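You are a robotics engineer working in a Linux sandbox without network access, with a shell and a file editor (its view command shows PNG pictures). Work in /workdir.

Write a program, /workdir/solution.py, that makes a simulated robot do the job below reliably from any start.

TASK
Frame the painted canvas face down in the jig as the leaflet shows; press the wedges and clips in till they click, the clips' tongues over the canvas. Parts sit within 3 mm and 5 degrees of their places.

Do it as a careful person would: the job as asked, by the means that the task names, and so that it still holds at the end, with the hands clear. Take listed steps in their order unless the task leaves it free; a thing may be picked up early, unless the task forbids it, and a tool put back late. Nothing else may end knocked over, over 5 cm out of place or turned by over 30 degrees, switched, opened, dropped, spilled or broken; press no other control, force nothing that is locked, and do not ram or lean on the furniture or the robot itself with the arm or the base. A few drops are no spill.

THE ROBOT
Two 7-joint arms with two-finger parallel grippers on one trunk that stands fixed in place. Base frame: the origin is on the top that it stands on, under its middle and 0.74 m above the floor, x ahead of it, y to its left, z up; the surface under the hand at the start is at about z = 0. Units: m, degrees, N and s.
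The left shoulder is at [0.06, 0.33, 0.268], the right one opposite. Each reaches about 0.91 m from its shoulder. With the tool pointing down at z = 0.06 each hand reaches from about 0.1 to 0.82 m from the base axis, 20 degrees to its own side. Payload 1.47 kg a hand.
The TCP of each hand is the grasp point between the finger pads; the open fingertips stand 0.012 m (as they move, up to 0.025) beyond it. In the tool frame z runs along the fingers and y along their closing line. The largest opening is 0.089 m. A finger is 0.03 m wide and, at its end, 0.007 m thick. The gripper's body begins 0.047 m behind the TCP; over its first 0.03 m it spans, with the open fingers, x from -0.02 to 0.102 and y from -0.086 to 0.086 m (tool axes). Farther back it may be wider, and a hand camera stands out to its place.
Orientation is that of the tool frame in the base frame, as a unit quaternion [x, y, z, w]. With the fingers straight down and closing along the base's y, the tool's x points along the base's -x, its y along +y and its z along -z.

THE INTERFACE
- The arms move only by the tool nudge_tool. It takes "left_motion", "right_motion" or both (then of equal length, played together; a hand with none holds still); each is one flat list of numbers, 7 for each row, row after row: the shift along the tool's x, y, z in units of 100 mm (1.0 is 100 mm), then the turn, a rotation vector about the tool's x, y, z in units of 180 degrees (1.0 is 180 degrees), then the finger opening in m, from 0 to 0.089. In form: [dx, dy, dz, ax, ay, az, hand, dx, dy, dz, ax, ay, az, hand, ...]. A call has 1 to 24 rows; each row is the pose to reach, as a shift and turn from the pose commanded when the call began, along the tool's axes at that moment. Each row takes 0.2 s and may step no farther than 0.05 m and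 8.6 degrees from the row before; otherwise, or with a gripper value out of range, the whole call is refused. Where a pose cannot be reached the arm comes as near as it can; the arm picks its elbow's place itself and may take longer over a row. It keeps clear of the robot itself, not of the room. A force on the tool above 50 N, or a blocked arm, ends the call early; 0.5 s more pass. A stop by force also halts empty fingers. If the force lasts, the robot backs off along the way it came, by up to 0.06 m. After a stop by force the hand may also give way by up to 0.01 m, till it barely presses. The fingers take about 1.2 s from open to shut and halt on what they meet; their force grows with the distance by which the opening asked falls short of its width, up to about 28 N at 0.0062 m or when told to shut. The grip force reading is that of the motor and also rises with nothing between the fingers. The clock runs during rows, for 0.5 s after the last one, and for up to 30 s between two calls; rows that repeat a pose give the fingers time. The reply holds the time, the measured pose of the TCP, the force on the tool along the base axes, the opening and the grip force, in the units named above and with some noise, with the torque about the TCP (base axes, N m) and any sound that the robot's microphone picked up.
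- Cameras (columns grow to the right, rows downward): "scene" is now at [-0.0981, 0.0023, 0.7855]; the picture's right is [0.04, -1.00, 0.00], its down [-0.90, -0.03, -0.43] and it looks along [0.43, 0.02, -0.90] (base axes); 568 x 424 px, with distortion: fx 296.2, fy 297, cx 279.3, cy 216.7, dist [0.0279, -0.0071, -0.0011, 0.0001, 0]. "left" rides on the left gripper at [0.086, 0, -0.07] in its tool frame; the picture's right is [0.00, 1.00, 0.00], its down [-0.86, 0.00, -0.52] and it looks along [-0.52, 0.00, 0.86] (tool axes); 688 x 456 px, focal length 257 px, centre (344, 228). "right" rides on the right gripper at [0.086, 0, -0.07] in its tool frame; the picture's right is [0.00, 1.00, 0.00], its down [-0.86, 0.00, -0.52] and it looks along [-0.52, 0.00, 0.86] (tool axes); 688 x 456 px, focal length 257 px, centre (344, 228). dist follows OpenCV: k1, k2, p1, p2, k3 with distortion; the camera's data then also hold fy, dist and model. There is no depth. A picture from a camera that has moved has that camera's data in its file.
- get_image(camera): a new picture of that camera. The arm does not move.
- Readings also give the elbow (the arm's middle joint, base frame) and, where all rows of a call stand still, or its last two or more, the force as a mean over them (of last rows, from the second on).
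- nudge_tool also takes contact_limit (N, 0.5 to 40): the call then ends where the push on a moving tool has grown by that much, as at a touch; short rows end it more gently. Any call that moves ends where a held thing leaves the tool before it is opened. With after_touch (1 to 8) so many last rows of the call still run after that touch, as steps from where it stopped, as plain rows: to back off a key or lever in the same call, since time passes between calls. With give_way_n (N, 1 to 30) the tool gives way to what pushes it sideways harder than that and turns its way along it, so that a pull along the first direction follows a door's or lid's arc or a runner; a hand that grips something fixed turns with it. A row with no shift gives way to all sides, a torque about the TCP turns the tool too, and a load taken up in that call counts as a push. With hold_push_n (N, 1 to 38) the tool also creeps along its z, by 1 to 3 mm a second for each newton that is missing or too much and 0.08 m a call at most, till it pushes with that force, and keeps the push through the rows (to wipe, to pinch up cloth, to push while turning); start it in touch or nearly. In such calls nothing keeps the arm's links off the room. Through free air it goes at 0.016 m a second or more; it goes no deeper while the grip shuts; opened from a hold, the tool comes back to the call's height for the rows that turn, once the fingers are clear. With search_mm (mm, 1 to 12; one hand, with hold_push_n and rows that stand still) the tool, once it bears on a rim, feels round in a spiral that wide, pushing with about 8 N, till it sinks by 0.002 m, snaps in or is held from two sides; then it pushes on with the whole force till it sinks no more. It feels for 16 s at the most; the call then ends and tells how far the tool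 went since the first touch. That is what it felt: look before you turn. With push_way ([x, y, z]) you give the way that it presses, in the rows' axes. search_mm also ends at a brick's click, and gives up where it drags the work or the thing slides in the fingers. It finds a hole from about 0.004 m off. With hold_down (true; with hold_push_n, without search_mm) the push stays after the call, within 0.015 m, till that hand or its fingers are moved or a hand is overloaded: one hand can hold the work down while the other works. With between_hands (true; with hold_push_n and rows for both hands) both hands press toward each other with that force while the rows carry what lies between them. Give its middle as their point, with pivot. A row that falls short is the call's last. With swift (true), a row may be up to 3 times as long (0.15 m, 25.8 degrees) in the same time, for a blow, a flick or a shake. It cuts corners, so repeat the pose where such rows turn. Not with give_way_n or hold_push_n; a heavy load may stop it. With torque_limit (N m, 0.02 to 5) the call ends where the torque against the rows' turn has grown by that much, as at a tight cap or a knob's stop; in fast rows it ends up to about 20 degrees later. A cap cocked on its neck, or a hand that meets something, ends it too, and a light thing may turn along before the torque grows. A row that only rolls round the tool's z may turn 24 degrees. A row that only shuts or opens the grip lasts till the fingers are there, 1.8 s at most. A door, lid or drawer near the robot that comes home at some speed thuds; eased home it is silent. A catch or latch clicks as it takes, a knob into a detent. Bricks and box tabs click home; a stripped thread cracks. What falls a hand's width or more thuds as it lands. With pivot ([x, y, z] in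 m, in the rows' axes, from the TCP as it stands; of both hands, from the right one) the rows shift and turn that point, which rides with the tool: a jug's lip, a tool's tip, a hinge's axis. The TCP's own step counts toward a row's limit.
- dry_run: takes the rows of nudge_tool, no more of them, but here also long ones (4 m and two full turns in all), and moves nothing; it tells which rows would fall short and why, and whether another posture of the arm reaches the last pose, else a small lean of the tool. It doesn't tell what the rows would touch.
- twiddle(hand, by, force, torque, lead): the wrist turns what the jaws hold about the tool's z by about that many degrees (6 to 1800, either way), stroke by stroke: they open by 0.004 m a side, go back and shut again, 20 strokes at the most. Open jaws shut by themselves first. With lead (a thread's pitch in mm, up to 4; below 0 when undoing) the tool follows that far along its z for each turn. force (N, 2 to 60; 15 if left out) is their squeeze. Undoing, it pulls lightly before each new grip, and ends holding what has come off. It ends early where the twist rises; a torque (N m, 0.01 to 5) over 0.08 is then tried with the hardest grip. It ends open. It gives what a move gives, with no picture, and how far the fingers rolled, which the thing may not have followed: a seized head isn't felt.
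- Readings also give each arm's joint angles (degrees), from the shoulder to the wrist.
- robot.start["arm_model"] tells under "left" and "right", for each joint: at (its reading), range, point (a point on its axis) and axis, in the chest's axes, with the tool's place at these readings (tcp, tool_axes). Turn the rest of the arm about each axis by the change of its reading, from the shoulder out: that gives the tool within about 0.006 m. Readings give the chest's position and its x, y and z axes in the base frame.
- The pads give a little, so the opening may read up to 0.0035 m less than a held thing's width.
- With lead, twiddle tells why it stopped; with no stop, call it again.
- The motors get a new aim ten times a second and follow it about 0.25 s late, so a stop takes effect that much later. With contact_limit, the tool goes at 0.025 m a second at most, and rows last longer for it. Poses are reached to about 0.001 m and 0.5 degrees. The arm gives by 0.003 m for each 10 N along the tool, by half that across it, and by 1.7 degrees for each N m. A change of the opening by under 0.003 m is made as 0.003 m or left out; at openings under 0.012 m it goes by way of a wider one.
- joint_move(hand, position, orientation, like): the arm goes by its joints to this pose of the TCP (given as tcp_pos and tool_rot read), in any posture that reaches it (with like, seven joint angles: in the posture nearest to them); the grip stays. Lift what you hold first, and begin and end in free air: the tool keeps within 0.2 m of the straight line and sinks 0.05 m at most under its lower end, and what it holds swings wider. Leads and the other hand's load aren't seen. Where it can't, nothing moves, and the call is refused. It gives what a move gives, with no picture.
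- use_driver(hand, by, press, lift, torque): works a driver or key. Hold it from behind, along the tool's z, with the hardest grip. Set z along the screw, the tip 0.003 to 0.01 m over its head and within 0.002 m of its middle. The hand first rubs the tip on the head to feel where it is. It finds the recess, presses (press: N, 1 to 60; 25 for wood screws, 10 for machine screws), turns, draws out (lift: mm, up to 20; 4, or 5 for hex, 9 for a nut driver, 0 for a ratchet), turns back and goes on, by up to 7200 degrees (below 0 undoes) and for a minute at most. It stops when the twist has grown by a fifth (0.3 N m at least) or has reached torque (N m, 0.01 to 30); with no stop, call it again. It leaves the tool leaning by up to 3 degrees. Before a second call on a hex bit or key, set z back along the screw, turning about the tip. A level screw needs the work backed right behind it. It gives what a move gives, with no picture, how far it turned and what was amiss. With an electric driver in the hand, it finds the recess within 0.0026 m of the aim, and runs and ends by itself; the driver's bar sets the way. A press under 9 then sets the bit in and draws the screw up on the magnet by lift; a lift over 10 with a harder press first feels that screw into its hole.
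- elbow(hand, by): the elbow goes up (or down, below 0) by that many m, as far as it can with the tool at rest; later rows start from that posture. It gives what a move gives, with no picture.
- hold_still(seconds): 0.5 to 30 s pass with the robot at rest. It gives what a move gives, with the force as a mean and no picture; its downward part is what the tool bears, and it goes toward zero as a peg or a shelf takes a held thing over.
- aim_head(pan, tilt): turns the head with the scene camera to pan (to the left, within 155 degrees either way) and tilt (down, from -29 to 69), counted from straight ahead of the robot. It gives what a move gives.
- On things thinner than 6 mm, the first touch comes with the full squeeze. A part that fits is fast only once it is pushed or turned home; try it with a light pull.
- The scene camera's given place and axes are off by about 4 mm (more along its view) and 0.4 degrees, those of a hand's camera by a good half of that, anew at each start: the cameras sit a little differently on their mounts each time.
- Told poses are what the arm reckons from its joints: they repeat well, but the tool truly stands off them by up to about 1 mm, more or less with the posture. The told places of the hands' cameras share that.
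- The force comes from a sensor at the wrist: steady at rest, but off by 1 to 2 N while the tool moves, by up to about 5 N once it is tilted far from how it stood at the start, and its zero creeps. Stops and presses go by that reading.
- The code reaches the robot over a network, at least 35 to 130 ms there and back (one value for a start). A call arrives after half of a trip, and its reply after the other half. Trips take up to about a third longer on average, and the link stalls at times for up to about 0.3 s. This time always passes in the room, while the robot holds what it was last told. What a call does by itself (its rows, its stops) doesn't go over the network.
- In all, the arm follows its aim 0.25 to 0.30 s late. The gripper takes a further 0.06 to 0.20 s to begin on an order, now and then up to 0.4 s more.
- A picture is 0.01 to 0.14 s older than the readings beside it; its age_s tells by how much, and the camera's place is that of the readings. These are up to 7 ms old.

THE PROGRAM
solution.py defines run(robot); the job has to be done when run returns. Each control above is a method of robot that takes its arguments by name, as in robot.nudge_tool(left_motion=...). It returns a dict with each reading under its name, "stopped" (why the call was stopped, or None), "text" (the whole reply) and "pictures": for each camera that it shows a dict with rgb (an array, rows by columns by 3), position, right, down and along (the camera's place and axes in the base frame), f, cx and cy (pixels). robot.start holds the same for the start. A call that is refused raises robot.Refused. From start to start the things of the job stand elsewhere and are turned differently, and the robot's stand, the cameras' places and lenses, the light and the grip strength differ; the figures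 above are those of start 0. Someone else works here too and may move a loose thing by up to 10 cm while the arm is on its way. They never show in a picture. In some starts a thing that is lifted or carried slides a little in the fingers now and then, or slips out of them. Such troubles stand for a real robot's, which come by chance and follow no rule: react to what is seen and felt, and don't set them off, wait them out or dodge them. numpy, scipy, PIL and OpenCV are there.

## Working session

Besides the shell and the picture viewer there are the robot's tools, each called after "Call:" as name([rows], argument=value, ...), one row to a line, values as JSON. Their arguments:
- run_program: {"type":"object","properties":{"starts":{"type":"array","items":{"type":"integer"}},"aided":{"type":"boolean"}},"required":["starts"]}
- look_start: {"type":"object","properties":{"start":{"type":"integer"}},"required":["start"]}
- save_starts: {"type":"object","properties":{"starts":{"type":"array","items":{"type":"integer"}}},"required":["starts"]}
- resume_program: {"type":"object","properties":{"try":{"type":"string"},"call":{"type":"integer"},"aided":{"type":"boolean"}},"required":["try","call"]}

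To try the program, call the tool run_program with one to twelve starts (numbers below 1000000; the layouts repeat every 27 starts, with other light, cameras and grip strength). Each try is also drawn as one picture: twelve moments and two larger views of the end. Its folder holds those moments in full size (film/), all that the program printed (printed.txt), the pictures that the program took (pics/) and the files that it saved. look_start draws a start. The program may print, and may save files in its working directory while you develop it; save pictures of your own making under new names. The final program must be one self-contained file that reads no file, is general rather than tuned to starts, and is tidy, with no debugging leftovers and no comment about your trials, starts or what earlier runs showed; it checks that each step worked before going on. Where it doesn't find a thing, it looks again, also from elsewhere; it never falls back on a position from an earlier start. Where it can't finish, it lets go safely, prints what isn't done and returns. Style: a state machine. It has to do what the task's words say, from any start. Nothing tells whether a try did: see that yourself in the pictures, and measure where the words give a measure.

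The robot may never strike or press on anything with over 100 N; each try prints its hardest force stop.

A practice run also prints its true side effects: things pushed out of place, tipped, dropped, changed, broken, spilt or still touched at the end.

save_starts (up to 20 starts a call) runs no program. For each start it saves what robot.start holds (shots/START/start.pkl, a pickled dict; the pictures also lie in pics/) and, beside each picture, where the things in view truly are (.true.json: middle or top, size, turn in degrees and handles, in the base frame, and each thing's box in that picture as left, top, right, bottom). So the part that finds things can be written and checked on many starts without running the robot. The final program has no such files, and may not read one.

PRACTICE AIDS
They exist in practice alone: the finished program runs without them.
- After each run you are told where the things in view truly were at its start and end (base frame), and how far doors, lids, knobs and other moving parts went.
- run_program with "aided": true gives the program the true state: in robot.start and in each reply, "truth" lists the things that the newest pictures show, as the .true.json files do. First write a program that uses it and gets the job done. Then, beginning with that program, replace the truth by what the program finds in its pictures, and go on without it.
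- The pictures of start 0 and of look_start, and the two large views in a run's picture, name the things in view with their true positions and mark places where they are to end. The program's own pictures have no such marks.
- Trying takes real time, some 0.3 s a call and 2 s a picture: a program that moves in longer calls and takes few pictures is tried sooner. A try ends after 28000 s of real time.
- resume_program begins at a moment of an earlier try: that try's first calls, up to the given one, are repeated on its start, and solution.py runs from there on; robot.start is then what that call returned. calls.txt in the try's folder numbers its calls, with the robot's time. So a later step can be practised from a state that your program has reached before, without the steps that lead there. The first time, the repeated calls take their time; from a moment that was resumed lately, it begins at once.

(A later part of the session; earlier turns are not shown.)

```bash
cd /workdir; cat src/c_*.py src/d_*.py
```

```text
# ------------------------------------------------------------------ pictures and edge fitting

BODY_ROW = 408      # the gripper's body fills the picture from about this row down
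MAT_COLOUR = np.array([0.82, 1.0, 0.71])


def camera_pose(picture):
    axes = np.c_[picture['right'], picture['down'], picture['along']]
    return make_pose(Rotation.from_matrix(axes).as_matrix(), 1000 * np.asarray(picture['position']))


def ramp(values, low, high):
    return np.clip((values - low) / (high - low), 0, 1)


def grown(image, reach):
    """The largest value within so many pixels of each pixel."""
    return cv2.dilate(image, np.ones((2 * reach + 1,) * 2, np.uint8))


def white_balance(rgb):
    """The gains that take a camera's colour cast out, judged by the lighter half of the green mat."""
    pixels = cv2.blur(rgb.astype(np.float32), (5, 5))[::4, ::4].reshape(-1, 3) + 1
    red, green, blue = pixels.T
    mat = pixels[(green > 1.12 * np.sqrt(red * blue)) & (green > 0.93 * red) & (green > 25)]
    if len(mat) < 0.03 * len(pixels):
        return np.ones(3, np.float32)
    colour = np.median(mat[mat[:, 1] >= np.median(mat[:, 1])], axis=0)
    return (MAT_COLOUR * colour[1] / colour).astype(np.float32)


def colour_shares(rgb):
    """For each pixel, how much it looks like the green mat, like wood, white or dark, and how it stands out."""
    red, green, blue = np.moveaxis(cv2.GaussianBlur(rgb, (0, 0), 0.6), 2, 0)
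    light = (red + green + blue) / 3
    mat = ramp((green - (red + blue) / 2) / (light + 10), 0.06, 0.15) * ramp(green / (red + 1), 0.75, 0.85)
    mat_light = np.median(light[mat > 0.9]) if (mat > 0.9).mean() > 0.03 else 65.0
    wood = (1 - mat) * ramp((red - blue) / (red + blue + 20), 0.15, 0.23) * ramp(light / mat_light, 0.6, 0.9)
    white = (1 - mat - wood) * ramp(light / min(mat_light, 100), 1.4, 1.9)
    usual = cv2.medianBlur(cv2.resize(light, None, fx=0.2, fy=0.2).clip(0, 255).astype(np.uint8), 21)
    relative = light / (cv2.resize(usual, light.shape[::-1]) + 1.0)
    return {'mat': mat, 'wood': wood, 'white': white, 'dark': 1 - mat - wood - white,
            'lighter': np.maximum(white, ramp(relative, 0.9, 1.15)), 'darker': (1 - white) * ramp(relative, 1.45, 1.1)}


def sample_image(image, pixels):
    """Bilinear samples of an image at a two-dimensional array of (column, row) pairs."""
    return cv2.remap(image, pixels.astype(np.float32), None, cv2.INTER_LINEAR,
                     borderMode=cv2.BORDER_REPLICATE)


class View:
    """One picture of a hand camera, with the place from which it was taken."""

    def __init__(self, arm, picture):
        self.arm, self.opening = arm, arm.width
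        self.told = make_pose(camera_pose(picture)[:3, :3] @ arm.mount[:3, :3].T, arm.pose[:3, 3] + arm.error)
        self.focal, self.centre = picture['f'], np.array([picture['cx'], picture['cy']]) - 0.5
        self.rgb = picture['rgb']
        self.size = self.rgb.shape[:2]
        self.soft = cv2.GaussianBlur(np.sqrt(self.rgb.astype(np.float32) + 4), (0, 0), 0.6)
        self.grain = float(np.median(np.linalg.norm(np.diff(self.soft[:BODY_ROW:3], axis=1), axis=2)))
        self.colours = colour_shares(self.rgb * arm.gains)
        self.slopes = self._slopes()
        self.mat = self._mat()
        self.mask_hand()

    @property
    def tool(self):
        return shift(*-self.arm.error) @ self.told

    @property
    def camera(self):
        return self.tool @ self.arm.mount @ self.arm.correction

    @property
    def eye(self):
        return self.camera[:3, 3]

    def _slopes(self):
        """The change of colour along the rows and along the columns, in units of its usual size."""
        blurred = cv2.GaussianBlur(self.soft, (0, 0), 0.8)
        slopes = np.array([cv2.Sobel(blurred, -1, 1, 0), cv2.Sobel(blurred, -1, 0, 1)])
        return slopes / (np.median(np.sqrt((slopes[:, :BODY_ROW:2, ::2] ** 2).sum(axis=(0, 3)))) + 0.07)

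    def _mat(self):
        """Which pixels show the mat: those of its colour, and shadows that no edge parts from them."""
        calm = ((self.slopes ** 2).sum(axis=(0, 3)) < 2.2 ** 2).astype(np.uint8)
        labels = cv2.connectedComponents(cv2.erode(calm, np.ones((3, 3), np.uint8)), connectivity=4)[1]
        green = np.bincount(labels.ravel(), self.colours['mat'].ravel() - 0.4) > 0
        return np.maximum(grown((green[labels] & (labels > 0)).astype(np.uint8), 2), self.colours['mat'])

    def mask_hand(self):
        """Mark the pixels that show neither the hand nor the picture's border."""
        hand = self.silhouette(finger_corners(self.opening), self.tool, self.arm.slack)
        hand[BODY_ROW:], hand[:3], hand[:, :3], hand[:, -3:] = True, True, True, True
        self.free = ~hand

    def project(self, points):
        """The pixels of these points and their depths."""
        local = apply(inverse(self.camera), points)
        return self.centre + self.focal * local[..., :2] / np.maximum(local[..., 2:], 5.0), local[..., 2]

    def ground(self, pixel, height):
        """The point at this height that a pixel shows."""
        ray = self.camera[:3, :3] @ np.r_[(np.asarray(pixel) - self.centre) / self.focal, 1.0]
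        return self.eye + ray * (height - self.eye[2]) / min(ray[2], -0.05)

    def at(self, image, pixels, *layers):
        """The nearest values of a picture-sized array, or of the given layers in a stack of them."""
        column, row = np.moveaxis(np.rint(pixels).astype(int), -1, 0)
        return image[(*layers, row.clip(0, self.size[0] - 1), column.clip(0, self.size[1] - 1))]

    def shows(self, points, screens=()):
        """Whether these points are in the picture, with neither the hand nor a screen before them."""
        pixels, depth = self.project(points)
        shown = (depth > 20) & self.at(self.free, pixels)
        for solids in screens:
            shown[shown] = ~solids.hide(points[shown], self.eye)
        return shown

    def silhouette(self, corner_sets, pose, grow=0):
        """The pixels that these solids cover, widened by grow pixels."""
        mask = np.zeros(self.size, np.uint8)
        for corners in corner_sets:
            pixels, depth = self.project(apply(pose, corners))
            if depth.max() > 20:
                outline = cv2.convexHull(np.rint(pixels * 16).astype(np.int32))
                cv2.fillConvexPoly(mask, outline, 1, shift=4)
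        return grown(mask, grow) > 0

    def find_edges(self, pixels, normals, reach):
        """The offset along each normal to the most likely edge within reach, and that edge's weight."""
        offsets = np.arange(-reach - 1, reach + 1.01, 0.5)
        across = pixels[:, None] + offsets[:, None] * normals[:, None]
        along = normals[:, None, ::-1] * (-1.5, 1.5)
        profile = sum(sample_image(self.soft, across + k * along) for k in (-1, 0, 1)) / 3
        slope = np.linalg.norm(profile[:, 2:] - profile[:, :-2], axis=2)
        offsets, middle = offsets[2:-2], slope[:, 1:-1]
        peaks = (middle >= slope[:, :-2]) & (middle > slope[:, 2:])
        liking = peaks * np.sqrt(np.maximum(middle - self.grain, 0)) * np.exp(-(offsets / reach) ** 2)
        best, rows = liking.argmax(axis=1), np.arange(len(pixels))
        before, peak, after = (slope[rows, best + k] for k in range(3))
        fine = np.clip((before - after) / np.minimum(before - 2 * peak + after, -1e-6), -1, 1)
        weight = np.clip((peak - 1.5 * self.grain - 0.05) / 0.7, 0, 1) * (liking.max(axis=1) > 0)
        return offsets[best] + 0.25 * fine, weight


@dataclass
class Edges:
    """Model edge points matched in one picture; gains are pixels across the edge for each mm."""
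    points: np.ndarray
    gains: np.ndarray
    offsets: np.ndarray
    strengths: np.ndarray   # how clear an edge was found
    lengths: np.ndarray     # how little each bit of edge is foreshortened
    outline: np.ndarray     # whether each lies where the surface turns away from the camera

    @property
    def weights(self):
        return self.strengths * self.lengths

    @property
    def counts(self):
        """How much each point has to say on whether the model is there."""
        return self.lengths * np.where(self.outline, 1.0, 0.3)

    def support(self, tolerance):
        return np.minimum(4 * self.strengths, 1) * np.exp(-(self.offsets / tolerance) ** 2)

    def jacobian(self, frame):
        """How the edges move in the picture when the model shifts and turns in this frame."""
        moments = np.cross(self.points - frame[:3, 3], self.gains)
        return np.c_[self.gains @ frame[:3, :3], moments @ frame[:3, :3]]


def match_edges(view, shape, pose, reach, screens=()):
    camera = view.camera
    seen, outline = shape.edges_seen(apply(inverse(pose), camera[:3, 3]))
    used = view.shows(apply(pose, shape.points[seen]), screens)
    points, tangents = apply(pose, shape.points[seen[used]]), shape.tangents[seen[used]] @ pose[:3, :3].T
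    if not len(points):
        return Edges(points, points, *np.zeros((4, 0)))
    pixels, depth = view.project(points)
    along = view.project(points + 0.1 * tangents)[0] - pixels
    normals = unit(along)[:, ::-1] * (-1, 1)
    gains = np.c_[normals * view.focal, -(normals * (pixels - view.centre)).sum(axis=1)] / depth[:, None]
    lengths = np.minimum(np.linalg.norm(along, axis=1) * depth / (0.1 * view.focal), 1)
    return Edges(points, gains @ camera[:3, :3].T, *view.find_edges(pixels, normals, reach), lengths, outline[used])


def robust_step(jacobian, offsets, weights, spread, moved, scale):
    """A least-squares step that ignores stray edges and keeps to a prior with the given spread."""
    prior, step = (0.7 / spread) ** 2, np.zeros(len(spread))
    for widening in (3, 1.5, 1, 1):
        trust = weights / (1 + ((offsets - jacobian @ step) / (widening * scale)) ** 2) ** 2
        step = np.linalg.solve(jacobian.T @ (jacobian * trust[:, None]) + np.diag(prior),
                               jacobian.T @ (trust * offsets) - prior * moved)
    return step


def spread_of(shifts, turns):
    return np.maximum(np.r_[shifts, np.radians(turns)], 1e-6)


LYING = spread_of((10, 10, 0), (0, 0, 15))
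FLOATING = spread_of((10, 10, 6), (0, 0, 15))
TUMBLED = spread_of((10, 10, 5), (10, 10, 15))
SETTLED = spread_of((0.5, 0.5, 0), (0, 0, 0.4))
STEADY = spread_of((1, 0.1, 0.1), (0.1, 0.1, 0.1))
SLID = spread_of((4, 0.1, 1.5), (0.1, 0.3, 0.1))
SWUNG = spread_of((4, 0, 1.5), (0, 5, 0))


def edge_step(found, jacobians, spread, moved, reach):
    return robust_step(np.concatenate(jacobians), np.concatenate([edges.offsets for edges in found]),
                       np.concatenate([edges.weights for edges in found]), spread, moved, reach / 3)


def fit_pose(shape, pose, views, spread=LYING, reaches=(5, 4, 3, 2, 2), screens=(), axes=np.eye(3)):
    """Move a model onto its edges in the pictures; spread is its freedom along and about the axes."""
    moved = np.zeros(6)
    for reach in reaches:
        frame = make_pose(axes, apply(pose, shape.middle))
        found = [match_edges(view, shape, pose, reach, screens) for view in views]
        step = edge_step(found, [edges.jacobian(frame) for edges in found], spread, moved, reach)
        pose, moved = frame @ twist(step) @ inverse(frame) @ pose, moved + step
    return pose


def edge_support(shape, pose, view, screens=()):
    """The share of a model's edges that a picture bears out, for the worst of three directions."""
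    edges = match_edges(view, shape, pose, 3, screens)
    support, bearing = edges.support(1.5), (unit(edges.gains) @ pose[:3, :3]) ** 2 * edges.counts[:, None]
    slack = 0.01 * bearing.sum() + 1e-6
    return ((support @ bearing + slack * support.sum() / max(len(support), 1)) / (bearing.sum(axis=0) + slack)).min()


def mean_support(shape, pose, view, screens=()):
    """The share of a model's edges that a picture bears out closely."""
    edges = match_edges(view, shape, pose, 3, screens)
    return edges.support(1.2) @ edges.counts / (edges.counts.sum() + 1)


def fit_held(shape, held, view):
    """The pose of a part in the tool frame; it counts as slid or turned only on clear evidence."""
    tool, small = view.tool, shape.radius < 50
    best = fit_pose(shape, tool @ held, [view], STEADY if small else SWUNG, axes=tool[:3, :3])
    support = mean_support(shape, best, view)
    pitches = (0, -5, 5, -10, 10) if not small else (0, -8, 8, -16, 16) if support < 0.35 else (0,)
    for across, along, pitch in itertools.product((0, -5, 5), (0, 5), pitches) if support < 0.75 else ():
        slid = tool @ shift(across, 0, along + 18) @ turn(Y, pitch) @ shift(z=-18) @ held
        pose = fit_pose(shape, slid, [view], SLID if small else SWUNG, (8, 6, 4, 3, 2, 2), axes=tool[:3, :3])
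        rival = mean_support(shape, pose, view) - 0.1 - 0.1 * small * (pitch != 0)
        if rival > support:
            best, support = pose, rival
    if small:       # a picture hardly tells how far away a small part is
        ray, expected = (apply(pose, shape.middle) - view.eye for pose in (best, tool @ held))
        best = shift(*unit(ray) * np.linalg.norm(expected) - ray) @ best
    return inverse(tool) @ best, support


def has_shifted(shape, pose, view):
    """Whether a large part between the open fingers lies elsewhere along them than it should."""
    along = unit(np.cross(view.tool[:3, 1], Z))
    poses = [fit_pose(shape, shift(*way * along) @ pose, [view], reaches=(8, 6, 4, 3, 2))
             for way in range(-96, 97, 12)]
    best = max(poses, key=lambda each: mean_support(shape, each, view) - 0.05 * (apart(each, pose)[0] > 5))
    return apart(best, pose)[0] > 5


def fit_mount(arm, jig_pose, views, moved):
    """Fit the jig and the camera's place on its mount together, from a first guess of how both are off."""
    spread = np.r_[LYING, spread_of((3, 3, 4), (0.4, 0.4, 0.4))]
    jig_pose, arm.correction = jig_pose @ twist(moved[:6]), twist(moved[6:])
    for reach in (10, 8, 6, 4, 3, 2, 2):
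        found = [match_edges(view, SHAPES['jig'], jig_pose, reach) for view in views]
        jacobians = [np.c_[edges.jacobian(jig_pose), -edges.jacobian(view.camera)] for edges, view in zip(found, views)]
        step = edge_step(found, jacobians, spread, moved, reach)
        jig_pose, arm.correction, moved = jig_pose @ twist(step[:6]), arm.correction @ twist(step[6:]), moved + step
    return sum(mean_support(SHAPES['jig'], jig_pose, view) for view in views), moved, jig_pose


def calibrate(arm, jig_pose, views):
    """Find how a hand camera truly sits on its mount from pictures of the jig; gives the jig's pose."""
    best = fit_mount(arm, jig_pose, views, np.zeros(12))
    # The jig has parallel edges close together, so that a fit may catch on the wrong ones.
    for (index, size), sign in itertools.product(((5, 0.02), (6, 4), (7, 4), (8, 4)), (-1, 1)):
        rival = fit_mount(arm, jig_pose, views, best[1] + sign * size * np.eye(12)[index])
        best = max(best, rival, key=lambda fit: fit[0])
    arm.correction = twist(best[1][6:])
    return best[2]


# ------------------------------------------------------------------ the arms

SWIVELS = np.radians([0, 30, -30, 60, -60, 90, -90])
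LINK_RADII = np.array([85, 65, 65, 75, 62, 60, 58, 56, 54, 54, 48, 48, 48], float)
HAND_BALLS, HAND_RADII = np.array([(0, 0, -110), (32.0, 0, -100), (0, 0, -20)]), np.array([60.0, 90.0, 60.0])
RADII = np.r_[LINK_RADII, HAND_RADII]
# How far the balls of one arm stay from those of the other; the robot itself insists on about this much.
ARM_GAPS = RADII[:, None] + RADII + 10
ARM_GAPS[:-2, :-2] = np.maximum(ARM_GAPS[:-2, :-2], 182)
ARM_GAPS[-3:, 0] = HAND_RADII + 140
OWN_GAPS = RADII[8:, None] + RADII[:2]      # the same between an arm's wrist and hand and its own shoulder
OWN_GAPS[-2, 0] = 205
DOWNWARD = turn(Y, 180)


class Arm:
    """One arm: its kinematics, its latest readings and the calls that move it."""

    def __init__(self, robot, name):
        self.robot, self.name = robot, name
        start = robot.start
        model, chest = start['arm_model'][name], np.array(start['chest position'])
        self.zero, self.limits = np.radians(model['at']), np.radians(model['range'])
        self.pivots, self.axes = 1000 * (model['point'] + chest), unit(np.array(model['axis']))
        self.crosses = np.cross(np.eye(3), self.axes[:, None])
        self.zero_pose = make_pose(Rotation.from_matrix(np.transpose(model['tool_axes'])).as_matrix(),
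                                   1000 * (model['tcp'] + chest))
        self.base, self.sense = self.pivots[0] * (1, 1, 0), np.sign(self.axes[0, 2])
        self.side = np.sign(self.base[1])
        self.error = np.zeros(3)        # how far the told TCP stands off the true one
        self.clicks, self.pops, self.fell_short = 0, 0, False
        self.trail = []                 # the postures it has come through, which lead back out of tight places
        self.note(start)
        self.aim = self.pose            # the pose that was last commanded; rows count from it
        self.asked = min(self.width, WIDEST)
        self.mount = inverse(self.pose) @ camera_pose(start['pictures'][name])
        self.correction, self.slack = np.eye(4), 10
        self.gains = white_balance(start['pictures'][name]['rgb'])
        self.home = self.postures(shift(300, 620 * self.side, 330) @ turn(Z, 180 + 50 * self.side) @ DOWNWARD)[0]

    def note(self, reply):
        self.reply = reply
        self.pose = make_pose(Rotation.from_quat(reply[self.name + '_tool_rot']).as_matrix(),
                              1000 * np.array(reply[self.name + '_tcp_pos']) - self.error)
        self.joints = np.radians(reply[self.name + '_joint angles'])
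        self.width = 1000 * reply[self.name + '_grip_width']
        self.force = np.array(reply[self.name + '_ft_force'])
        return self.listen(reply)

    def listen(self, reply):
        """Count the sounds of parts that go home and of parts that come loose again."""
        heard = reply.get('heard') or ''
        self.clicks += 'snap' in heard or 'click' in heard
        self.pops += 'pop' in heard
        return reply

    def forward(self, joints):
        """The tool poses, joint pivots and joint axes for rows of joint angles in radians."""
        poses = np.tile(np.eye(4), (len(joints), 1, 1))
        rotation, offset = poses[:, :3, :3], poses[:, :3, 3]
        pivots, axes = [], []
        for angle, pivot, axis, cross in zip((joints - self.zero).T, self.pivots, self.axes, self.crosses):
            pivots.append(rotation @ pivot + offset)
            axes.append(rotation @ axis)
            angle = angle[:, None, None]
            rotation[:] = rotation @ (np.eye(3) + np.sin(angle) * cross + (1 - np.cos(angle)) * (cross @ cross))
            offset[:] = pivots[-1] - rotation @ pivot
        return poses @ self.zero_pose, np.stack(pivots, axis=1), np.stack(axes, axis=1)

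    def solve(self, goals, seeds):
        """Joint angles near the seeds, with the third joint kept, and whether each reaches its goal."""
        joints, moving = np.array(seeds, float), [0, 1, 3, 4, 5, 6]
        for _ in range(25):
            poses, pivots, axes = self.forward(joints)
            twists = np.cross(poses[:, :3, :3], goals[..., :3, :3], axis=-2).sum(axis=2) / 2
            error = np.c_[goals[..., :3, 3] - poses[:, :3, 3], 300 * twists]
            if np.abs(error).max() < 0.05:
                break
            rows = np.concatenate([np.cross(axes, poses[:, None, :3, 3] - pivots), 300 * axes], 2)[:, moving]
            step = np.linalg.solve(rows @ rows.transpose(0, 2, 1) + 30 * np.eye(6), rows @ error[..., None])[..., 0]
            joints[:, moving] += step / np.maximum(1, np.abs(step).max(axis=1, keepdims=True) / 0.5)
        facing = (poses[:, :3, :3] * goals[..., :3, :3]).sum(axis=(1, 2)) > 2
        return joints, facing & (np.abs(error).max(axis=1) < 0.5)

    def comfortable(self, joints):
        """Whether postures keep off the joint limits, the stretched elbow and the straight wrist."""
        margin = np.minimum(joints - self.limits[:, 0], self.limits[:, 1] - joints).min(axis=-1)
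        return (margin > math.radians(5)) & (joints[..., 3] > 0.6) & (np.abs(joints[..., 5]) > 0.25)

    def postures(self, goal):
        """The comfortable postures that put the tool at the goal, the upright elbow first."""
        wrist = apply(goal, (0, 0, -250)) - self.base
        upright = align(goal[:3, 2], -Z) @ goal
        bearing, heading = math.atan2(wrist[1], wrist[0]), math.atan2(-upright[0, 1], upright[1, 1])
        seeds = [(self.sense * bearing - 0.8 * swivel, 0, swivel, 2.2, 0, 0.9,
                  self.sense * (bearing - heading) + np.pi) for swivel in SWIVELS]
        joints, reached = self.solve(goal, seeds)
        joints = (joints + np.pi) % (2 * np.pi) - np.pi
        return joints[reached & self.comfortable(joints)]

    def balls(self, joints):
        """The tool poses, and the centres of balls that cover the links and then the hand."""
        poses, pivots, axes = self.forward(joints)
        shoulder, elbow, wrist = pivots[:, 1], pivots[:, 3], pivots[:, 4]
        back = axes[:, 4] * np.sign(((elbow - wrist) * axes[:, 4]).sum(axis=1, keepdims=True))
        centres = ([shoulder + share * (elbow - shoulder) for share in (0, 0.35, 0.7, 1)]
                   + [wrist + length * back for length in (320, 240, 160, 80)]
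                   + [wrist + side * axes[:, 5] for side in (-35, 35)])
        in_tool = np.r_[[(0, 0, -270), (0, 0, -225), (0, 0, -180)], HAND_BALLS]
        return poses, np.concatenate([np.stack(centres, axis=1), apply_many(poses, in_tool)], axis=1)

    def glide(self, *goals, step=20.0, rest=1, **options):
        """Move the tool in straight lines through the goals, in one call."""
        start, marks = inverse(self.aim), [np.zeros(6)]
        for goal in goals:
            first, last = marks[-1], untwist(start @ goal)
            count = max(np.linalg.norm((last - first)[:3]) / step, np.linalg.norm((last - first)[3:]) / 0.13, 1)
            count = min(math.ceil(count), (24 - rest) // len(goals))
            marks += [first + (last - first) * (k + 1) / count for k in range(count)]
        rows = [np.r_[mark[:3] / 100, mark[3:] / np.pi, self.asked / 1000] for mark in marks[1:] + marks[-1:] * rest]
        return self._call(self.robot.nudge_tool, goals[-1], **{self.name + '_motion': np.ravel(rows).tolist()}, **options)

    def swing(self, joints, pose, splits=2):
        """Go by the joints to a posture, which puts the tool at this pose; if refused, in shorter stages."""
        with contextlib.suppress(Trouble):
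            return self._call(self.robot.joint_move, pose, hand=self.name,
                              position=((pose[:3, 3] + self.error) / 1000).tolist(),
                              orientation=Rotation.from_matrix(pose[:3, :3]).as_quat().tolist(),
                              like=np.degrees(joints).tolist())
        if not splits:
            return self.glide(pose, contact_limit=10.0)
        halfway = (self.joints + joints) / 2
        reply = self.swing(halfway, self.forward(halfway[None])[0][0], splits - 1)
        return reply if reply['stopped'] else self.swing(joints, pose, splits - 1)

    def revise(self, error):
        """Take a newly measured offset of the told TCP into account."""
        self.error, self.pose, self.aim = self.error + error, shift(*-error) @ self.pose, shift(*-error) @ self.aim

    def grip(self, opening, rest=0):
        self.asked = float(np.clip(opening, 0, WIDEST))
        return self.glide(self.aim, rest=rest)

    def look(self):
        view = View(self, self.listen(self.robot.get_image(camera=self.name))['pictures'][self.name])
        self.pose = view.tool
        return view

    def _call(self, control, goal, **arguments):
        try:
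            reply = self.note(control(**arguments))
        except self.robot.Refused as refusal:
            raise Trouble(f'the {self.name} arm refused a move: {refusal}') from refusal
        if reply['stopped']:
            way = goal[:3, 3] - self.aim[:3, 3]
            share = np.clip((self.pose[:3, 3] - self.aim[:3, 3]) @ way / max(way @ way, 1e-6), 0, 1)
            goal = self.aim @ twist(share * untwist(inverse(self.aim) @ goal))
        distance, angle = apart(self.pose, goal)
        self.aim = self.pose if distance > 1.5 or angle > 1 else goal
        self.fell_short = not reply['stopped'] and (distance > 3 or angle > 3)
        return reply
```

```bash
cd /workdir; sed -n 1,300p src/e_*.py
```

```text
# ------------------------------------------------------------------ what stands on the bench

COUNTS = {'leaflet': 1, 'jig': 1, 'canvas': 1, 'block': 1, 'moulding': 4, 'clip': 4, 'wedge': 4}
COLOURS = {'leaflet': 'white', 'jig': 'dark', 'canvas': 'white', 'block': 'wood', 'moulding': 'wood',
           'clip': 'lighter', 'wedge': 'darker', 'pad': 'dark'}
SMALL = ('clip', 'wedge')
# The directions, in a part's own frame, that can point up when it lies still.
RESTS = {'clip': [Y, -Y, -Z, X, unit(np.array([-15.5, 0, 27]))], 'wedge': [Z, Y, X]}
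OVERTURNED = shift(z=WEDGE_HEIGHT) @ turn(X, 180)     # pictures hardly tell a wedge's foot from its head
GOOD_MATCH, PERCHED_MATCH, SURE_MATCH = 0.45, 0.58, 0.72
MAP_STEP, RELIEF_STEP = 5.0, 1.5
TOLERANCE = {'moulding': 2.8, 'wedge': 2.8, 'canvas': 3.2, 'clip': 2.2}     # how far a corner may seem off its place
IN_HAND, FIXED = ('hand', 0), ('bench', 0)


def rectangle(x0, x1, y0, y1):
    return [(x0, y0), (x1, y0), (x1, y1), (x0, y1)]


def square(half):
    return rectangle(-half, half, -half, half)


# Large things as seen from above: a height, the headings to try, and patches that have
# (1) or lack (-1) the thing's colour, painted in this order.
PLANS = {
    'leaflet': (0, range(-40, 41, 3), [(rectangle(-30, 20, -240, 240), -1), (rectangle(0, 20, -211, 211), 1)]),
    'jig': (PLATE_TOP, range(0, 90, 3), [(square(150), -1), (square(124), 1)]),
    'canvas': (21, range(0, 90, 5), [(square(100), -1), (square(76), 1), (square(51), -1), (square(42), 0)]),
    'moulding': (BACK_TOP, range(0, 180, 4), [(rectangle(-118, 118, -33, 33), -1), (rectangle(-95, 95, -17, 17), 1)]),
}


@dataclass(eq=False)
class Thing:
    kind: str
    pose: np.ndarray
    score: float = 0.0
    seen_from: float = np.inf       # the distance of the look that gave its pose
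    seat: tuple = None              # where it has been put: see Scene.seat_pose, IN_HAND and FIXED
    clicked: bool = False           # whether it has clicked in its seat
    home: bool = False              # whether it is known to be pressed home still
    failures: int = 0
    perched: bool = False           # whether it lies on something else than the mat, perhaps aslant

    @property
    def shape(self):
        return SHAPES[self.kind]

    @property
    def middle(self):
        return apply(self.pose, self.shape.middle)

    @property
    def loose(self):
        return self.seat is None or self.seat[0] == 'block'

    @property
    def framed(self):
        return self.seat is not None and self.seat[0] == self.kind

    def distance(self, points):
        return self.shape.coarse.moved(self.pose).distance(points).min()


def resting(kind, up):
    """The pose of a part that lies on the bench with that direction up, its middle over the origin."""
    shape, pose = SHAPES[kind], align(up, Z)
    middle = apply(pose, shape.middle)
    return shift(-middle[0], -middle[1], -apply(pose, shape.corners)[:, 2].min()) @ pose


def let_down(kind, pose, solids):
    """The pose in which a level, flat part comes to rest on whatever is under it."""
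    shape = SHAPES[kind]
    middle, points = apply(pose, shape.middle), apply(pose, shape.skin[shape.skin[:, 2] < 0.1][::3])
    levers = np.c_[(points - middle)[:, :2], np.ones(len(points))]
    *slope, lift = linprog(Z, -levers, points[:, 2] - solids.top(points), bounds=(None, None)).x
    return shift(*middle + lift * Z) @ align(Z, unit(np.array([-slope[0], -slope[1], 1]))) @ shift(*-middle) @ pose


def skin_in_view(kind, pose, view, screens):
    """The pixels of a thing's surface that a picture shows, which of them face up, and their share."""
    shape = SHAPES[kind]
    every = max(1, len(shape.skin) // 500)
    points, normals = apply(pose, shape.skin[::every]), shape.skin_normals[::every] @ pose[:3, :3].T
    facing = (unit(view.eye - points) * normals).sum(axis=1) > 0.2
    facing[facing] = ~shape.solids.moved(pose).hide(points[facing], view.eye)
    points, normals = points[facing], normals[facing]
    shown = view.shows(points, screens)
    return view.project(points[shown])[0], normals[shown, 2] > 0.45, shown.sum() / max(len(shown), 1)


def mat_around(kind, pose, view, screens):
    """How much of the bench just around a thing's foot looks like the mat."""
    corners = apply(pose, SHAPES[kind].corners)
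    outline = cv2.convexHull(corners[corners[:, 2] < corners[:, 2].min() + 45, :2].astype(np.float32))[:, 0].astype(float)
    sides = np.roll(outline, -1, axis=0) - outline
    outward = unit(sides)[:, ::-1] * (1, -1) * (24 if kind == 'canvas' else 9)
    points = np.concatenate([start + out + np.arange(0, 1, 8 / max(np.linalg.norm(side), 8))[:, None] * side
                             for start, out, side in zip(outline, outward, sides)])
    points = np.c_[points, np.full(len(points), 0.5)]
    points = points[view.shows(points, [SHAPES[kind].coarse.moved(pose), *screens])]
    return (view.at(view.mat, view.project(points)[0]).sum() + 1) / (len(points) + 1)


def match_score(kind, pose, view, screens):
    """How well edges bear a thing out, from 0 to 1, how well its colour does, and how much is in view."""
    pixels, on_top, share = skin_in_view(kind, pose, view, screens)
    if not on_top.any():
        return 0.0, 0.0, 0.0
    solid = 1 - view.at(view.colours['mat'], pixels).mean()
    coloured = min(1.0, view.at(view.colours[COLOURS[kind]], pixels[on_top]).mean() / 0.6)
    return edge_support(SHAPES[kind], pose, view, screens) * solid, coloured, share


def template_poses(kind, view, unknown, count):
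    """The likeliest poses of a large thing, from a map of the picture as if seen from above."""
    height, headings, patches = PLANS[kind]
    points = level_grid(view.ground(view.centre, height), 560, MAP_STEP)
    pixels, depth = view.project(points)
    evidence = (2 * view.colours[COLOURS[kind]] - 1) * unknown - (view.free & ~unknown) * 0.5
    chart = sample_image(evidence.astype(np.float32), pixels) * (depth > 20)
    half = int(max(np.linalg.norm(patch, axis=1).max() for patch, _ in patches) / MAP_STEP) + 1
    answers = []
    for heading in headings:
        stencil = np.zeros((2 * half + 1,) * 2, np.float32)
        for patch, value in patches:
            corners = np.array(patch) @ turn(Z, heading)[:2, :2].T / MAP_STEP + half
            cv2.fillPoly(stencil, [np.rint(16 * corners).astype(np.int32)], value, shift=4)
        stencil /= np.where(stencil > 0, (stencil > 0).sum(), 2 * (stencil < 0).sum())
        answers.append(cv2.filter2D(chart, -1, stencil, borderType=cv2.BORDER_CONSTANT))
    answers, poses = np.array(answers), []
    for _ in range(count):
        index, row, column = np.unravel_index(answers.argmax(), answers.shape)
        if answers[index, row, column] < 0.55:
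            break
        poses.append(shift(*points[row, column, :2], PAD_TOP * (kind == 'canvas')) @ turn(Z, headings[index]))
        similar = np.abs((np.array(headings) - headings[index] + 45) % 90 - 45) < 25
        answers[similar, max(row - 6, 0):row + 7, max(column - 6, 0):column + 7] = -1
    return poses


def edge_answers(view, pixels, known):
    """For eight directions, how much each of these pixels looks like a new edge across that direction."""
    slopes = np.array([sample_image(slope, pixels) for slope in view.slopes])
    normals = circle(1.0, sides=16)[:8]
    sizes = np.linalg.norm(np.tensordot(normals, slopes, 1), axis=3)
    answers = ramp(sizes, 2, 6) * (sizes / (sizes.max(axis=0) + 1e-6)) ** 4
    answers = np.where(view.at(known, pixels), 0.4, answers).astype(np.float32)
    return np.array([cv2.GaussianBlur(cv2.dilate(answer, np.ones((2, 2), np.uint8)), (3, 3), 0) for answer in answers])


def edge_pattern(shape, pose, view, every):
    """The pixels of a model's edges in a picture, which of the eight directions lies across each, and their weights."""
    chosen, outline = shape.edges_seen(apply(inverse(pose), view.eye), every)
    pixels, ahead = (view.project(apply(pose, shape.points[chosen] + k * shape.tangents[chosen]))[0] for k in (0, 1))
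    along = ahead - pixels
    directions = (np.arctan2(along[:, 0], -along[:, 1]) % np.pi * 8 / np.pi).astype(int) % 8
    weights = np.linalg.norm(along, axis=1) * np.where(outline, 1.0, 0.3)
    return pixels, directions, weights / weights.sum()


def best_distinct(kind, trials, count, spacing=np.inf):
    """The poses of the best (value, pose), without those that are much like a better one."""
    poses = []
    for _, pose in sorted(trials, key=lambda trial: -trial[0])[:10 * count]:
        gaps = (apart(nearest_likeness(kind, pose, other), other) for other in poses)
        if len(poses) < count and all(distance > spacing or angle > 25 for distance, angle in gaps):
            poses.append(pose)
    return poses


def blobs(view, marked):
    """The middle pixel, mask and area of each patch of marked pixels that may be a small part."""
    marked = cv2.morphologyEx(marked.astype(np.uint8), cv2.MORPH_OPEN, np.ones((3, 3), np.uint8))
    _, labels, stats, centres = cv2.connectedComponentsWithStats(marked)
    for label in range(1, len(centres)):
        spot = view.ground(centres[label], 8)
        area = stats[label, cv2.CC_STAT_AREA] * (view.project(spot)[1] / view.focal) ** 2
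        if 70 < area < 2500 and np.linalg.norm(spot - view.eye) < 600:
            yield centres[label], labels == label, area


def small_poses(kind, view, evidence, pixel):
    """The likeliest poses of a small part on the mat near a pixel, by its outline and its edges."""
    shape, spot = SHAPES[kind], view.ground(pixel, 8)
    half = int(1.3 * view.focal * shape.radius / view.project(spot)[1]) + 4
    scale = min(1.0, 30 / half)
    size, reach = round(half * scale), round(0.6 * half * scale)
    cells = np.arange(-size - reach, size + reach + 1) / scale
    pixels = pixel + np.stack(np.meshgrid(cells, cells), axis=-1)
    patch = sample_image(evidence, pixels)
    windows = sliding_window_view(edge_answers(view, pixels, evidence == 0), (2 * reach + 1,) * 2, axis=(1, 2))
    trials = []
    for up, heading in itertools.product(RESTS[kind], range(0, 360, 12)):
        pose = shift(*spot[:2]) @ turn(Z, heading) @ resting(kind, up)
        stencil = np.zeros((2 * size + 1,) * 2, np.uint8)
        for corners in shape.corner_sets:
            outline = (view.project(apply(pose, corners))[0] - pixel) * scale + size
            cv2.fillConvexPoly(stencil, cv2.convexHull(np.rint(16 * outline).astype(np.int32)), 1, shift=4)
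        weights = 2.0 * stencil - grown(stencil, 2)
        answer = cv2.matchTemplate(patch, weights.astype(np.float32), cv2.TM_CCORR) / np.abs(weights).sum()
        marks, directions, weights = edge_pattern(shape, pose, view, 3)
        column, row = np.rint((marks - pixel) * scale + size).astype(int).clip(0, 2 * size).T
        _, value, _, corner = cv2.minMaxLoc(answer + 2 * np.tensordot(weights, windows[directions, row, column], 1))
        moved = view.ground(pixel + cells[np.array(corner) + size], 8) - spot
        trials.append((value, shift(*moved) @ pose))
    return best_distinct(kind, [trial for trial in trials if trial[0] > 1.0], 4)


def strange_spots(views, relief, screens, count=6):
    """Where the known surface looks different from different sides, as it does under an unknown thing."""
    def blurred(chart):
        return cv2.GaussianBlur(chart, (0, 0), 6 / RELIEF_STEP)

    level, charts = grown(relief[..., 2], 1) + grown(-relief[..., 2], 1) < 2, []
    for view in views:
        shown = 1 - grown(1.0 - level * [view.shows(row + 0.5 * Z, screens) for row in relief], 1)
        light = np.log(sample_image(view.soft.mean(axis=2), view.project(relief)[0]))
        charts.append((shown, light - blurred(light * shown) / (blurred(shown) + 1e-6)))
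    excess, weight = np.zeros((2, *level.shape))
    for (shown, detail), (other_shown, other) in itertools.permutations(charts, 2):
        beyond = np.maximum(detail - grown(other, 1), -detail - grown(-other, 1))
        excess += shown * other_shown * (beyond - 0.005).clip(0, 0.06)
        weight += shown * other_shown
    strangeness, spots = blurred(excess) / (blurred(weight) + 1.5), []
    while len(spots) < count and strangeness.max() > 0.005:
        spots.append(relief.reshape(-1, 3)[strangeness.argmax()] * (1, 1, 0))
        strangeness[np.linalg.norm(relief[..., :2] - spots[-1][:2], axis=2) < 22] = 0
    return spots


def perched_poses(kind, ups, views, answers, relief, spot):
    """The likeliest poses of a small part on the relief near a spot, with one of these directions up."""
    shape, places, trials = SHAPES[kind], level_grid(spot, 20, 2.5).reshape(-1, 3), []
    quarters = (places[:, :2] > spot[:2]) @ (1, 2)
    for up, heading in itertools.product(ups, range(0, 360, 18)):
        pose = turn(Z, heading) @ resting(kind, up)
        under = apply(pose, shape.points[::len(shape.points) // 60])
        cells = np.rint((places[:, None] + under - relief[0, 0]) / RELIEF_STEP).astype(int).clip(0, len(relief) - 1)
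        lifted = places + (relief[cells[..., 1], cells[..., 0], 2] - under[:, 2]).max(axis=1)[:, None] * Z
        middle, values = lifted.mean(axis=0), 0
        for view, answer in zip(views, answers):
            pixels, directions, weights = edge_pattern(shape, shift(*middle) @ pose, view, 4)
            ways = view.project(lifted + 8 * Z)[0] - view.project(middle + 8 * Z)[0]
            values = values + view.at(answer, pixels + ways[:, None], directions) @ weights
        trials += [(values[k], shift(*lifted[k]) @ pose) for k in {np.argmax(values * (quarters == q)) for q in range(4)}]
    return best_distinct(kind, trials, 8, 6)


class Scene:
    """The things found so far, kept up to date with every picture."""

    def __init__(self, arms):
        self.arms, self.things, self.lost = arms, [], []
        self.snags = []         # the seats that a part would not go into
        self.upset = False      # whether a wedge has fallen, so that it may lie any way up
        self.posts = [prism(circle(66, *arm.base[:2]), 0, 340) for arm in arms]
        self.posts += [box((arm.base[0] - 115, arm.base[0]), arm.base[1] + (-30, 30) * np.ones(2), (0, 70))
                       for arm in arms]
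        self.posts.append(prism(circle(52), 0, 800, circle(60, -50)))
        self.trunk = Solids.around(self.posts)
        # The robot keeps its fingers well away from the feet of its arms.
        self.fixed = Solids.around(self.posts + [prism(circle(80, *arm.base[:2]), 0, 95) for arm in arms])
        self.cells = box(np.arange(-60, 760, 20), np.arange(-900, 901, 20), (0,))
        self.on_mat = np.zeros(len(self.cells), bool)

    def of_kind(self, kind):
        return [thing for thing in self.things if thing.kind == kind]

    def one(self, kind):
        return max(self.of_kind(kind), key=lambda thing: thing.score, default=None)

    def merit(self, thing):
        """A thing's score, less for a toppled wedge, which the shadow of an upright one can resemble."""
        return thing.score - (thing.kind == 'wedge' and abs(thing.pose[2, 2]) < 0.9) * (0.02 if self.upset else 0.15)

    def missing(self):
        """The kinds of which too few have been found for certain."""
        sure = [thing.kind for thing in self.things
                if thing.kind not in SMALL or thing.seat or self.merit(thing) > GOOD_MATCH]
        return [kind for kind, count in COUNTS.items() if sure.count(kind) < count]

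    def seated(self, seat):
        return next((thing for thing in self.things if thing.seat == seat), None)

    def seat_pose(self, seat):
        """Where a part belongs. Seats are (kind, number), and ('block', hole) holds a clip for a while."""
        kind, number = seat
        if kind == 'block':
            return self.one('block').pose @ shift(BLOCK_HOLES[number], 0, BLOCK_TOP)
        if kind == 'moulding':
            return self.one('jig').pose @ QUARTERS[number] @ shift(0, -FRAME_HALF - 0.1, PLATE_TOP)
        sides = [self.seated(('moulding', k)).pose for k in range(4)]
        if kind == 'clip':
            return sides[number] @ shift(0, HOLE_INSET, BACK_TOP) @ turn(Z, 90)
        if kind == 'wedge':
            inset = POCKET_ALONG / 2 ** 0.5
            return mean_pose([sides[number] @ shift(FRAME_HALF - inset, inset, POCKET_FLOOR) @ turn(Z, 45),
```

```bash
cd /workdir; sed -n 301,600p src/e_*.py
```

```text
                              sides[(number + 1) % 4] @ shift(inset - FRAME_HALF, inset, POCKET_FLOOR) @ turn(Z, -45)])
        return mean_pose([side @ shift(0, FRAME_HALF, LIP_TOP) @ quarter.T for side, quarter in zip(sides, QUARTERS)])

    def open_seats(self, thing):
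        """The (pose, seat, cost) of every way to put a part into a seat that nothing else is in."""
        kind, loose = thing.kind, [other for other in self.things if other.loose and other is not thing]
        seats = [(kind, number) for number in range(COUNTS[kind]) if not self.seated((kind, number))]
        return [(pose, seat, 4.0 * self.snags.count(seat))
                for seat in seats for pose in likenesses(kind, self.seat_pose(seat))
                if all(other.distance(apply(shift(z=lift) @ pose, thing.shape.skin)) > -2.5
                       for other in loose for lift in (0, 8, 16))]

    def stations(self, thing, pose, moves_left):
        """The (pose, seat, cost) of places where a part can be put down to be gripped anew."""
        kind, places = thing.kind, []
        if kind == 'clip' and self.one('block') and pose[2, 2] < 0.95:
            for hole in range(len(BLOCK_HOLES)):
                seat = self.seat_pose(('block', hole))
                if all(other is thing or other.kind == 'block' or other.distance(seat[None, :3, 3] + 6 * Z) > 32
                       for other in self.things):
                    places += [(seat @ turn(Z, heading), ('block', hole), 0.0) for heading in range(0, 360, 30)]
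        ups = [up for up in RESTS.get(kind, [Z])[:4] if moves_left > 1 or up[2] > 0.95]
        return places + self.mat_places(thing, ups)

    def mat_places(self, thing, ups):
        """The (pose, seat, cost) of ways to lay a part on bare mat with one of these directions up."""
        return [(shift(*spot) @ turn(Z, heading) @ resting(thing.kind, up), None, 2 + 0.3 * rank)
                for rank, spot in enumerate(self.free_spots(thing, thing.shape.radius + 30) if ups else [])
                for up in ups for heading in range(0, 360, 45)]

    def free_spots(self, thing, radius):
        """A few spots of bare mat, well apart and within easy reach, the handiest for both arms first."""
        bare = self.on_mat & (self.solids([thing]).distance(self.cells + 2 * Z) > 0)
        grid = bare.reshape(len(np.unique(self.cells[:, 0])), -1).astype(np.uint8)
        room = 20 * cv2.distanceTransform(np.pad(grid, 1), cv2.DIST_L2, 5)[1:-1, 1:-1].ravel() - 10
        strains = [np.maximum(np.abs(np.linalg.norm(self.cells - arm.base, axis=1) - 450) - 160, 0) for arm in self.arms]
        costs = np.sum(strains, axis=0) + np.linalg.norm(self.cells - self.one('jig').middle, axis=1) / 5
        costs[(room < radius) | (self.solids([thing]).distance(self.cells + 2 * Z) < 0.7 * radius)] = np.inf
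        spots = []
        while len(spots) < 5 and np.isfinite(costs.min()):
            spots.append(self.cells[costs.argmin()])
            costs[np.linalg.norm(self.cells - spots[-1], axis=1) < 120] = np.inf
        return spots

    def sweep(self, kind):
        """Spots from which to see the loose parts of a kind again, then the jig and the whole mat, row by row."""
        mat, things = self.cells[self.on_mat], [thing for thing in self.of_kind(kind) if thing.loose]
        grid = [np.array([x, y, 0.0]) for k, y in enumerate(range(-720, 721, 240)) for x in (130, 330, 530)[::(-1) ** k]]
        return ([thing.middle * (1, 1, 0) for thing in things + [self.one('jig')]]
                + [spot for spot in grid if not len(mat) or np.linalg.norm(mat - spot, axis=1).min() < 90])

    @staticmethod
    def carries(thing, tool):
        """Whether the hand works on top of this thing, so that it may come very close to it."""
        return thing.kind == 'block' and thing.distance(apply(tool, [(0, 0, 25)])) < 18 and tool[2, 3] > BLOCK_TOP + 12

    def solids(self, without=(), fine=False):
        """The robot's trunk and all things, with pockets filled and room around the trunk unless fine."""
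        return Solids.joined([self.trunk if fine else self.fixed] + [
            (thing.shape.solids if fine else thing.shape.coarse).moved(thing.pose)
            for thing in self.things if thing not in without])

    def screens(self, *without):
        """What may hide a thing from the camera: everything else."""
        return [self.solids(without)]

    def obstacles(self, without=()):
        """What the arms must avoid; till the leaflet is found, it may stand anywhere."""
        unseen = [] if self.one('leaflet') else [Solids.around([box((-100, 900), (-1200, 1200), (0, 262))])]
        return Solids.joined([self.solids(without)] + unseen)

    def find_landmarks(self, view):
        """Look for the jig and the leaflet with a camera whose true place is not known yet."""
        for kind in ('leaflet', 'jig'):
            if not self.one(kind):
                self._find_large(kind, view, FLOATING)

    def locate(self, view):
        """Correct the arm's told position against the jig and the frame, then the mouldings in it."""
        framed, moved = [thing for thing in self.of_kind('moulding') if thing.framed], np.zeros(6)
        for reach in (6, 4, 3, 2):
            found = [match_edges(view, thing.shape, thing.pose, reach, self.screens(thing))
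                     for thing in framed + [self.one('jig')]]
            step = edge_step(found, [edges.jacobian(np.eye(4)) for edges in found],
                             spread_of((0.5, 0.5, 0.1), (0, 0, 0)), moved, reach)
            moved += step
            view.arm.revise(step[:3])
        for thing in framed:
            self.refit(thing, view, SETTLED)

    def refit(self, thing, view, spread):
        thing.pose = fit_pose(thing.shape, thing.pose, [view], spread, (6, 4, 3, 2, 2), self.screens(thing))

    def sits(self, thing, view):
        """Whether a part is in its seat, for all that a picture shows."""
        screens, corners = self.screens(thing), thing.shape.corners
        pose = fit_pose(thing.shape, thing.pose, [view], screens=screens)
        seat = nearest_likeness(thing.kind, self.seat_pose(thing.seat), pose)
        score, _, share = match_score(thing.kind, pose, view, screens)
        off = np.linalg.norm((apply(pose, corners) - apply(seat, corners))[:, :2], axis=1).max()
        print('sits', thing.kind, d6(seat, pose), round(off, 1), round(score, 2), round(share, 2))
        return share < 0.25 or score > 0.3 and off <= TOLERANCE[thing.kind]

    def lose(self, thing):
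        if thing in self.things:
            self.things.remove(thing)
            self.lost.append(thing)

    def observe(self, view, wanted=None):
        """Update the loose things that a picture shows, drop those that have gone and add new ones.

        The wanted thing stays only if the picture bears it out.
        """
        doubted = [thing for thing in self.things if thing.loose and self._in_doubt(thing, view)]
        self.things = [thing for thing in self.things if thing not in doubted]
        known = len(self.things)
        for kind in PLANS:
            if any(COLOURS[other] == 'wood' if kind == 'moulding' else other == kind for other in self.missing()):
                self._find_large(kind, view)
        while self._find_small(view):
            pass
        found = self.things[known:]
        for thing in doubted:
            self._settle(thing, view, found, thing is wanted and not thing.perched)
        shown = view.shows(self.cells, self.screens()) & (np.linalg.norm(self.cells - view.eye, axis=1) < 650)
        self.on_mat[shown] = view.at(view.mat, view.project(self.cells[shown])[0]) > 0.5

    def find_perched(self, kind, spot, views, poses):
        """Look for a part on top of other things, in pictures of a spot from several sides; poses are first guesses."""
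        best, reaches = None, (5, 4, 3, 3, 2, 2) if kind in SMALL else (10, 8, 6, 4, 3, 2, 2)
        for guesses in itertools.chain([poses], self._perched_guesses(kind, spot, views)):
            found = self._best([(kind, pose) for pose in guesses], views, reaches, TUMBLED)
            best = max(filter(None, (best, found)), key=self.merit, default=None)
            if best and best.score > SURE_MATCH:
                break
        if best:
            self.things.append(best)

    def _perched_guesses(self, kind, spot, views):
        """Batches of poses to try for a perched part, the likeliest first."""
        solids = self.solids(fine=True)
        if kind in SMALL:
            relief = level_grid(spot, 150, RELIEF_STEP)
            relief[..., 2] = [solids.top(row) for row in relief]
            answers = [self._new_edges(view) for view in views]
            slants = [up for up in sphere(90) if kind not in SYMMETRIES or up[1] >= 0]
            for place in strange_spots(views, relief, [solids]):
                yield [pose for ups in (RESTS[kind], slants) for pose in perched_poses(kind, ups, views, answers, relief, place)]
        for view in views * (kind not in SMALL):
            for trials in self._large_trials(kind, view):
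                yield [let_down(kind, shift(*height * (view.eye - pose[:3, 3]) / view.eye[2]) @ pose, solids)
                       for each, pose in trials if each == kind for height in (0, 12, 24)]

    def _in_doubt(self, thing, view):
        """Whether a thing is sought anew: as it is not where it was, or is small and now seen from nearer."""
        distance = np.linalg.norm(thing.middle - view.eye)
        share = skin_in_view(thing.kind, thing.pose, view, self.screens(thing))[2]
        if distance > 600 or share < 0.4:
            return False
        on_mat = thing.kind in SMALL and not thing.seat and not thing.perched
        if on_mat and share > 0.7 and distance / share < 0.8 * thing.seen_from:
            return True
        return self._track(thing, view, self.screens(thing)) < GOOD_MATCH

    def _track(self, thing, view, screens):
        """Fit a thing near its known pose and give the score; a good fit from near enough is kept."""
        distance = np.linalg.norm(thing.middle - view.eye)
        wide = int(np.clip(1200 / distance, 3, 9))
        pose = fit_pose(thing.shape, thing.pose, [view], LYING, (wide, wide, 3, 2, 2), screens)
        score, _, share = match_score(thing.kind, pose, view, screens)
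        if score >= GOOD_MATCH and (distance < 1.2 * share * thing.seen_from or apart(pose, thing.pose)[0] > distance / 80):
            thing.pose, thing.score, thing.seen_from = pose, score, distance / share
        return score

    def _settle(self, thing, view, found, strict):
        """Decide whether a doubted thing is one of those just found, is as it was, or has gone."""
        rivals = [new for new in found if new.distance(thing.middle[None]) < 4 or new.kind == thing.kind
                  and (np.linalg.norm(new.middle - thing.middle) < thing.shape.radius or COUNTS[new.kind] == 1)]
        rival = min(rivals, key=lambda new: np.linalg.norm(new.middle - thing.middle), default=None)
        screens = self.screens(rival)
        pixels = skin_in_view(thing.kind, thing.pose, view, screens)[0]
        score = self._track(thing, view, screens)
        if rival:
            found.remove(rival)
            better = self.merit(rival) > self.merit(thing) - thing.score + score or score < GOOD_MATCH - 0.1
            if better and rival.kind != thing.kind:
                return self.lost.append(thing)
            if better and thing.kind == 'wedge' and rival.pose[:3, 2] @ thing.pose[:3, 2] < -0.7:
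                rival.pose = fit_pose(rival.shape, rival.pose @ OVERTURNED, [view], screens=screens)
            if better:
                vars(thing).update(vars(rival), failures=thing.failures)
            self.things.remove(rival)
        elif score < GOOD_MATCH and thing.kind != 'leaflet' and (
                strict or thing.kind in SMALL and score < 0.25 and np.linalg.norm(thing.middle - view.eye) < 320
                or view.at(view.colours['mat'], pixels).sum() >= 0.4 * len(pixels)):
            return self.lost.append(thing)
        return self.things.append(thing)

    def _unknown(self, view, grow, kinds=SHAPES):
        """The pixels that no known thing of these kinds accounts for."""
        unknown = view.free & ~view.silhouette(self.posts, np.eye(4))
        for thing in self.things:
            if thing.kind in kinds:
                unknown &= ~view.silhouette(thing.shape.corner_sets, thing.pose, grow)
        return unknown

    def _new_edges(self, view):
        """For eight directions, how near each pixel is to an edge that no known thing accounts for."""
        known = np.zeros(view.size, np.uint8)
        for thing in self.things:
            edges = match_edges(view, thing.shape, thing.pose, 2, self.screens(thing))
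            for pixel in np.rint(view.project(edges.points)[0]).astype(int):
                cv2.circle(known, pixel, 2, 1, -1)
        answers = edge_answers(view, np.stack(np.indices(view.size)[::-1], axis=-1), (known > 0) | ~view.free)
        return np.array([cv2.GaussianBlur(grown(answer, 1), (0, 0), 1.0) for answer in answers])

    def _best(self, trials, views, reaches, spread=LYING):
        """Fit each (kind, pose) and give the best as a new thing, or None if the pictures bear none out."""
        screens, solids, perched, found = self.screens(), self.solids(fine=True), spread is TUMBLED, []
        for kind, pose in trials:
            shape, sightings = SHAPES[kind], []
            pose = fit_pose(shape, pose, views, spread, reaches, screens)
            for view in views:
                score, coloured, share = match_score(kind, pose, view, screens)
                if (share > (0.3 if kind == 'leaflet' else 0.55)
                        and mat_around(kind, pose, view, screens) > (0.6 if kind in SMALL else 0.45)):
                    sightings.append((score * coloured, np.linalg.norm(apply(pose, shape.middle) - view.eye) / share))
            if len(sightings) > perched and np.mean(sightings, axis=0)[0] > (PERCHED_MATCH if perched else GOOD_MATCH):
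                body = apply(pose, shape.points[shape.points[:, 2] >= 0][::5])      # a pin may be in a hole
                gap = solids.distance(body).min()
                if gap > -2.8 and min(gap, body[:, 2].min()) < 9 or kind in ('leaflet', 'jig'):
                    found.append(Thing(kind, pose, *np.mean(sightings, axis=0), perched=perched))
        return max(found, key=self.merit, default=None)

    def _large_trials(self, kind, view):
        """For each place where a new large thing may lie, the kinds and poses to try."""
        alike = [other for other in SHAPES if COLOURS[other] == COLOURS[kind]] + ['canvas', 'leaflet']
        for pose in template_poses(kind, view, self._unknown(view, 1, alike), 2 * COUNTS[kind] + 3):
            pixels = skin_in_view(kind, pose, view, ())[0]
            if len(pixels) and view.at(self._unknown(view, 1, alike), pixels).mean() > 0.6:
                yield [(kind, pose)] if kind != 'moulding' else [('block', pose)] + [
                    (kind, pose @ half @ shift(along, -17)) for half in QUARTERS[::2] for along in (-8, 8)]

    def _find_large(self, kind, view, spread=LYING):
        reaches = (12, 10, 8, 5, 4, 3, 2) if kind == 'leaflet' else (6, 5, 4, 3, 2)
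        for trials in self._large_trials(kind, view):
            found = self._best(trials, [view], reaches, spread)
            if found:
                self.things.append(found)
                if kind == 'canvas' and not self.one('pad'):
                    self.things.append(Thing('pad', shift(z=-PAD_TOP) @ found.pose, seat=FIXED))

    def _find_small(self, view):
        """Try each blob on the mat that no known thing accounts for; tells whether one may hold a further part."""
        evidence, more = ((1 - 2 * view.mat) * self._unknown(view, 2)).astype(np.float32), False
        for pixel, blob, area in blobs(view, evidence > 0):
            kinds = [kind for kind, least in (('clip', 0.08), ('wedge', 0.7))
                     if view.colours[COLOURS[kind]][blob].mean() > least]
            trials = [(kind, pose) for kind in kinds for pose in small_poses(kind, view, evidence, pixel)]
            found = self._best(trials, [view], (3, 3, 2, 2))
            if found:
                self.things.append(found)
                left = blob & ~view.silhouette(found.shape.corner_sets, found.pose, 2)
                more |= 70 < area * left.sum() / blob.sum() < 0.8 * area
        return more
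```

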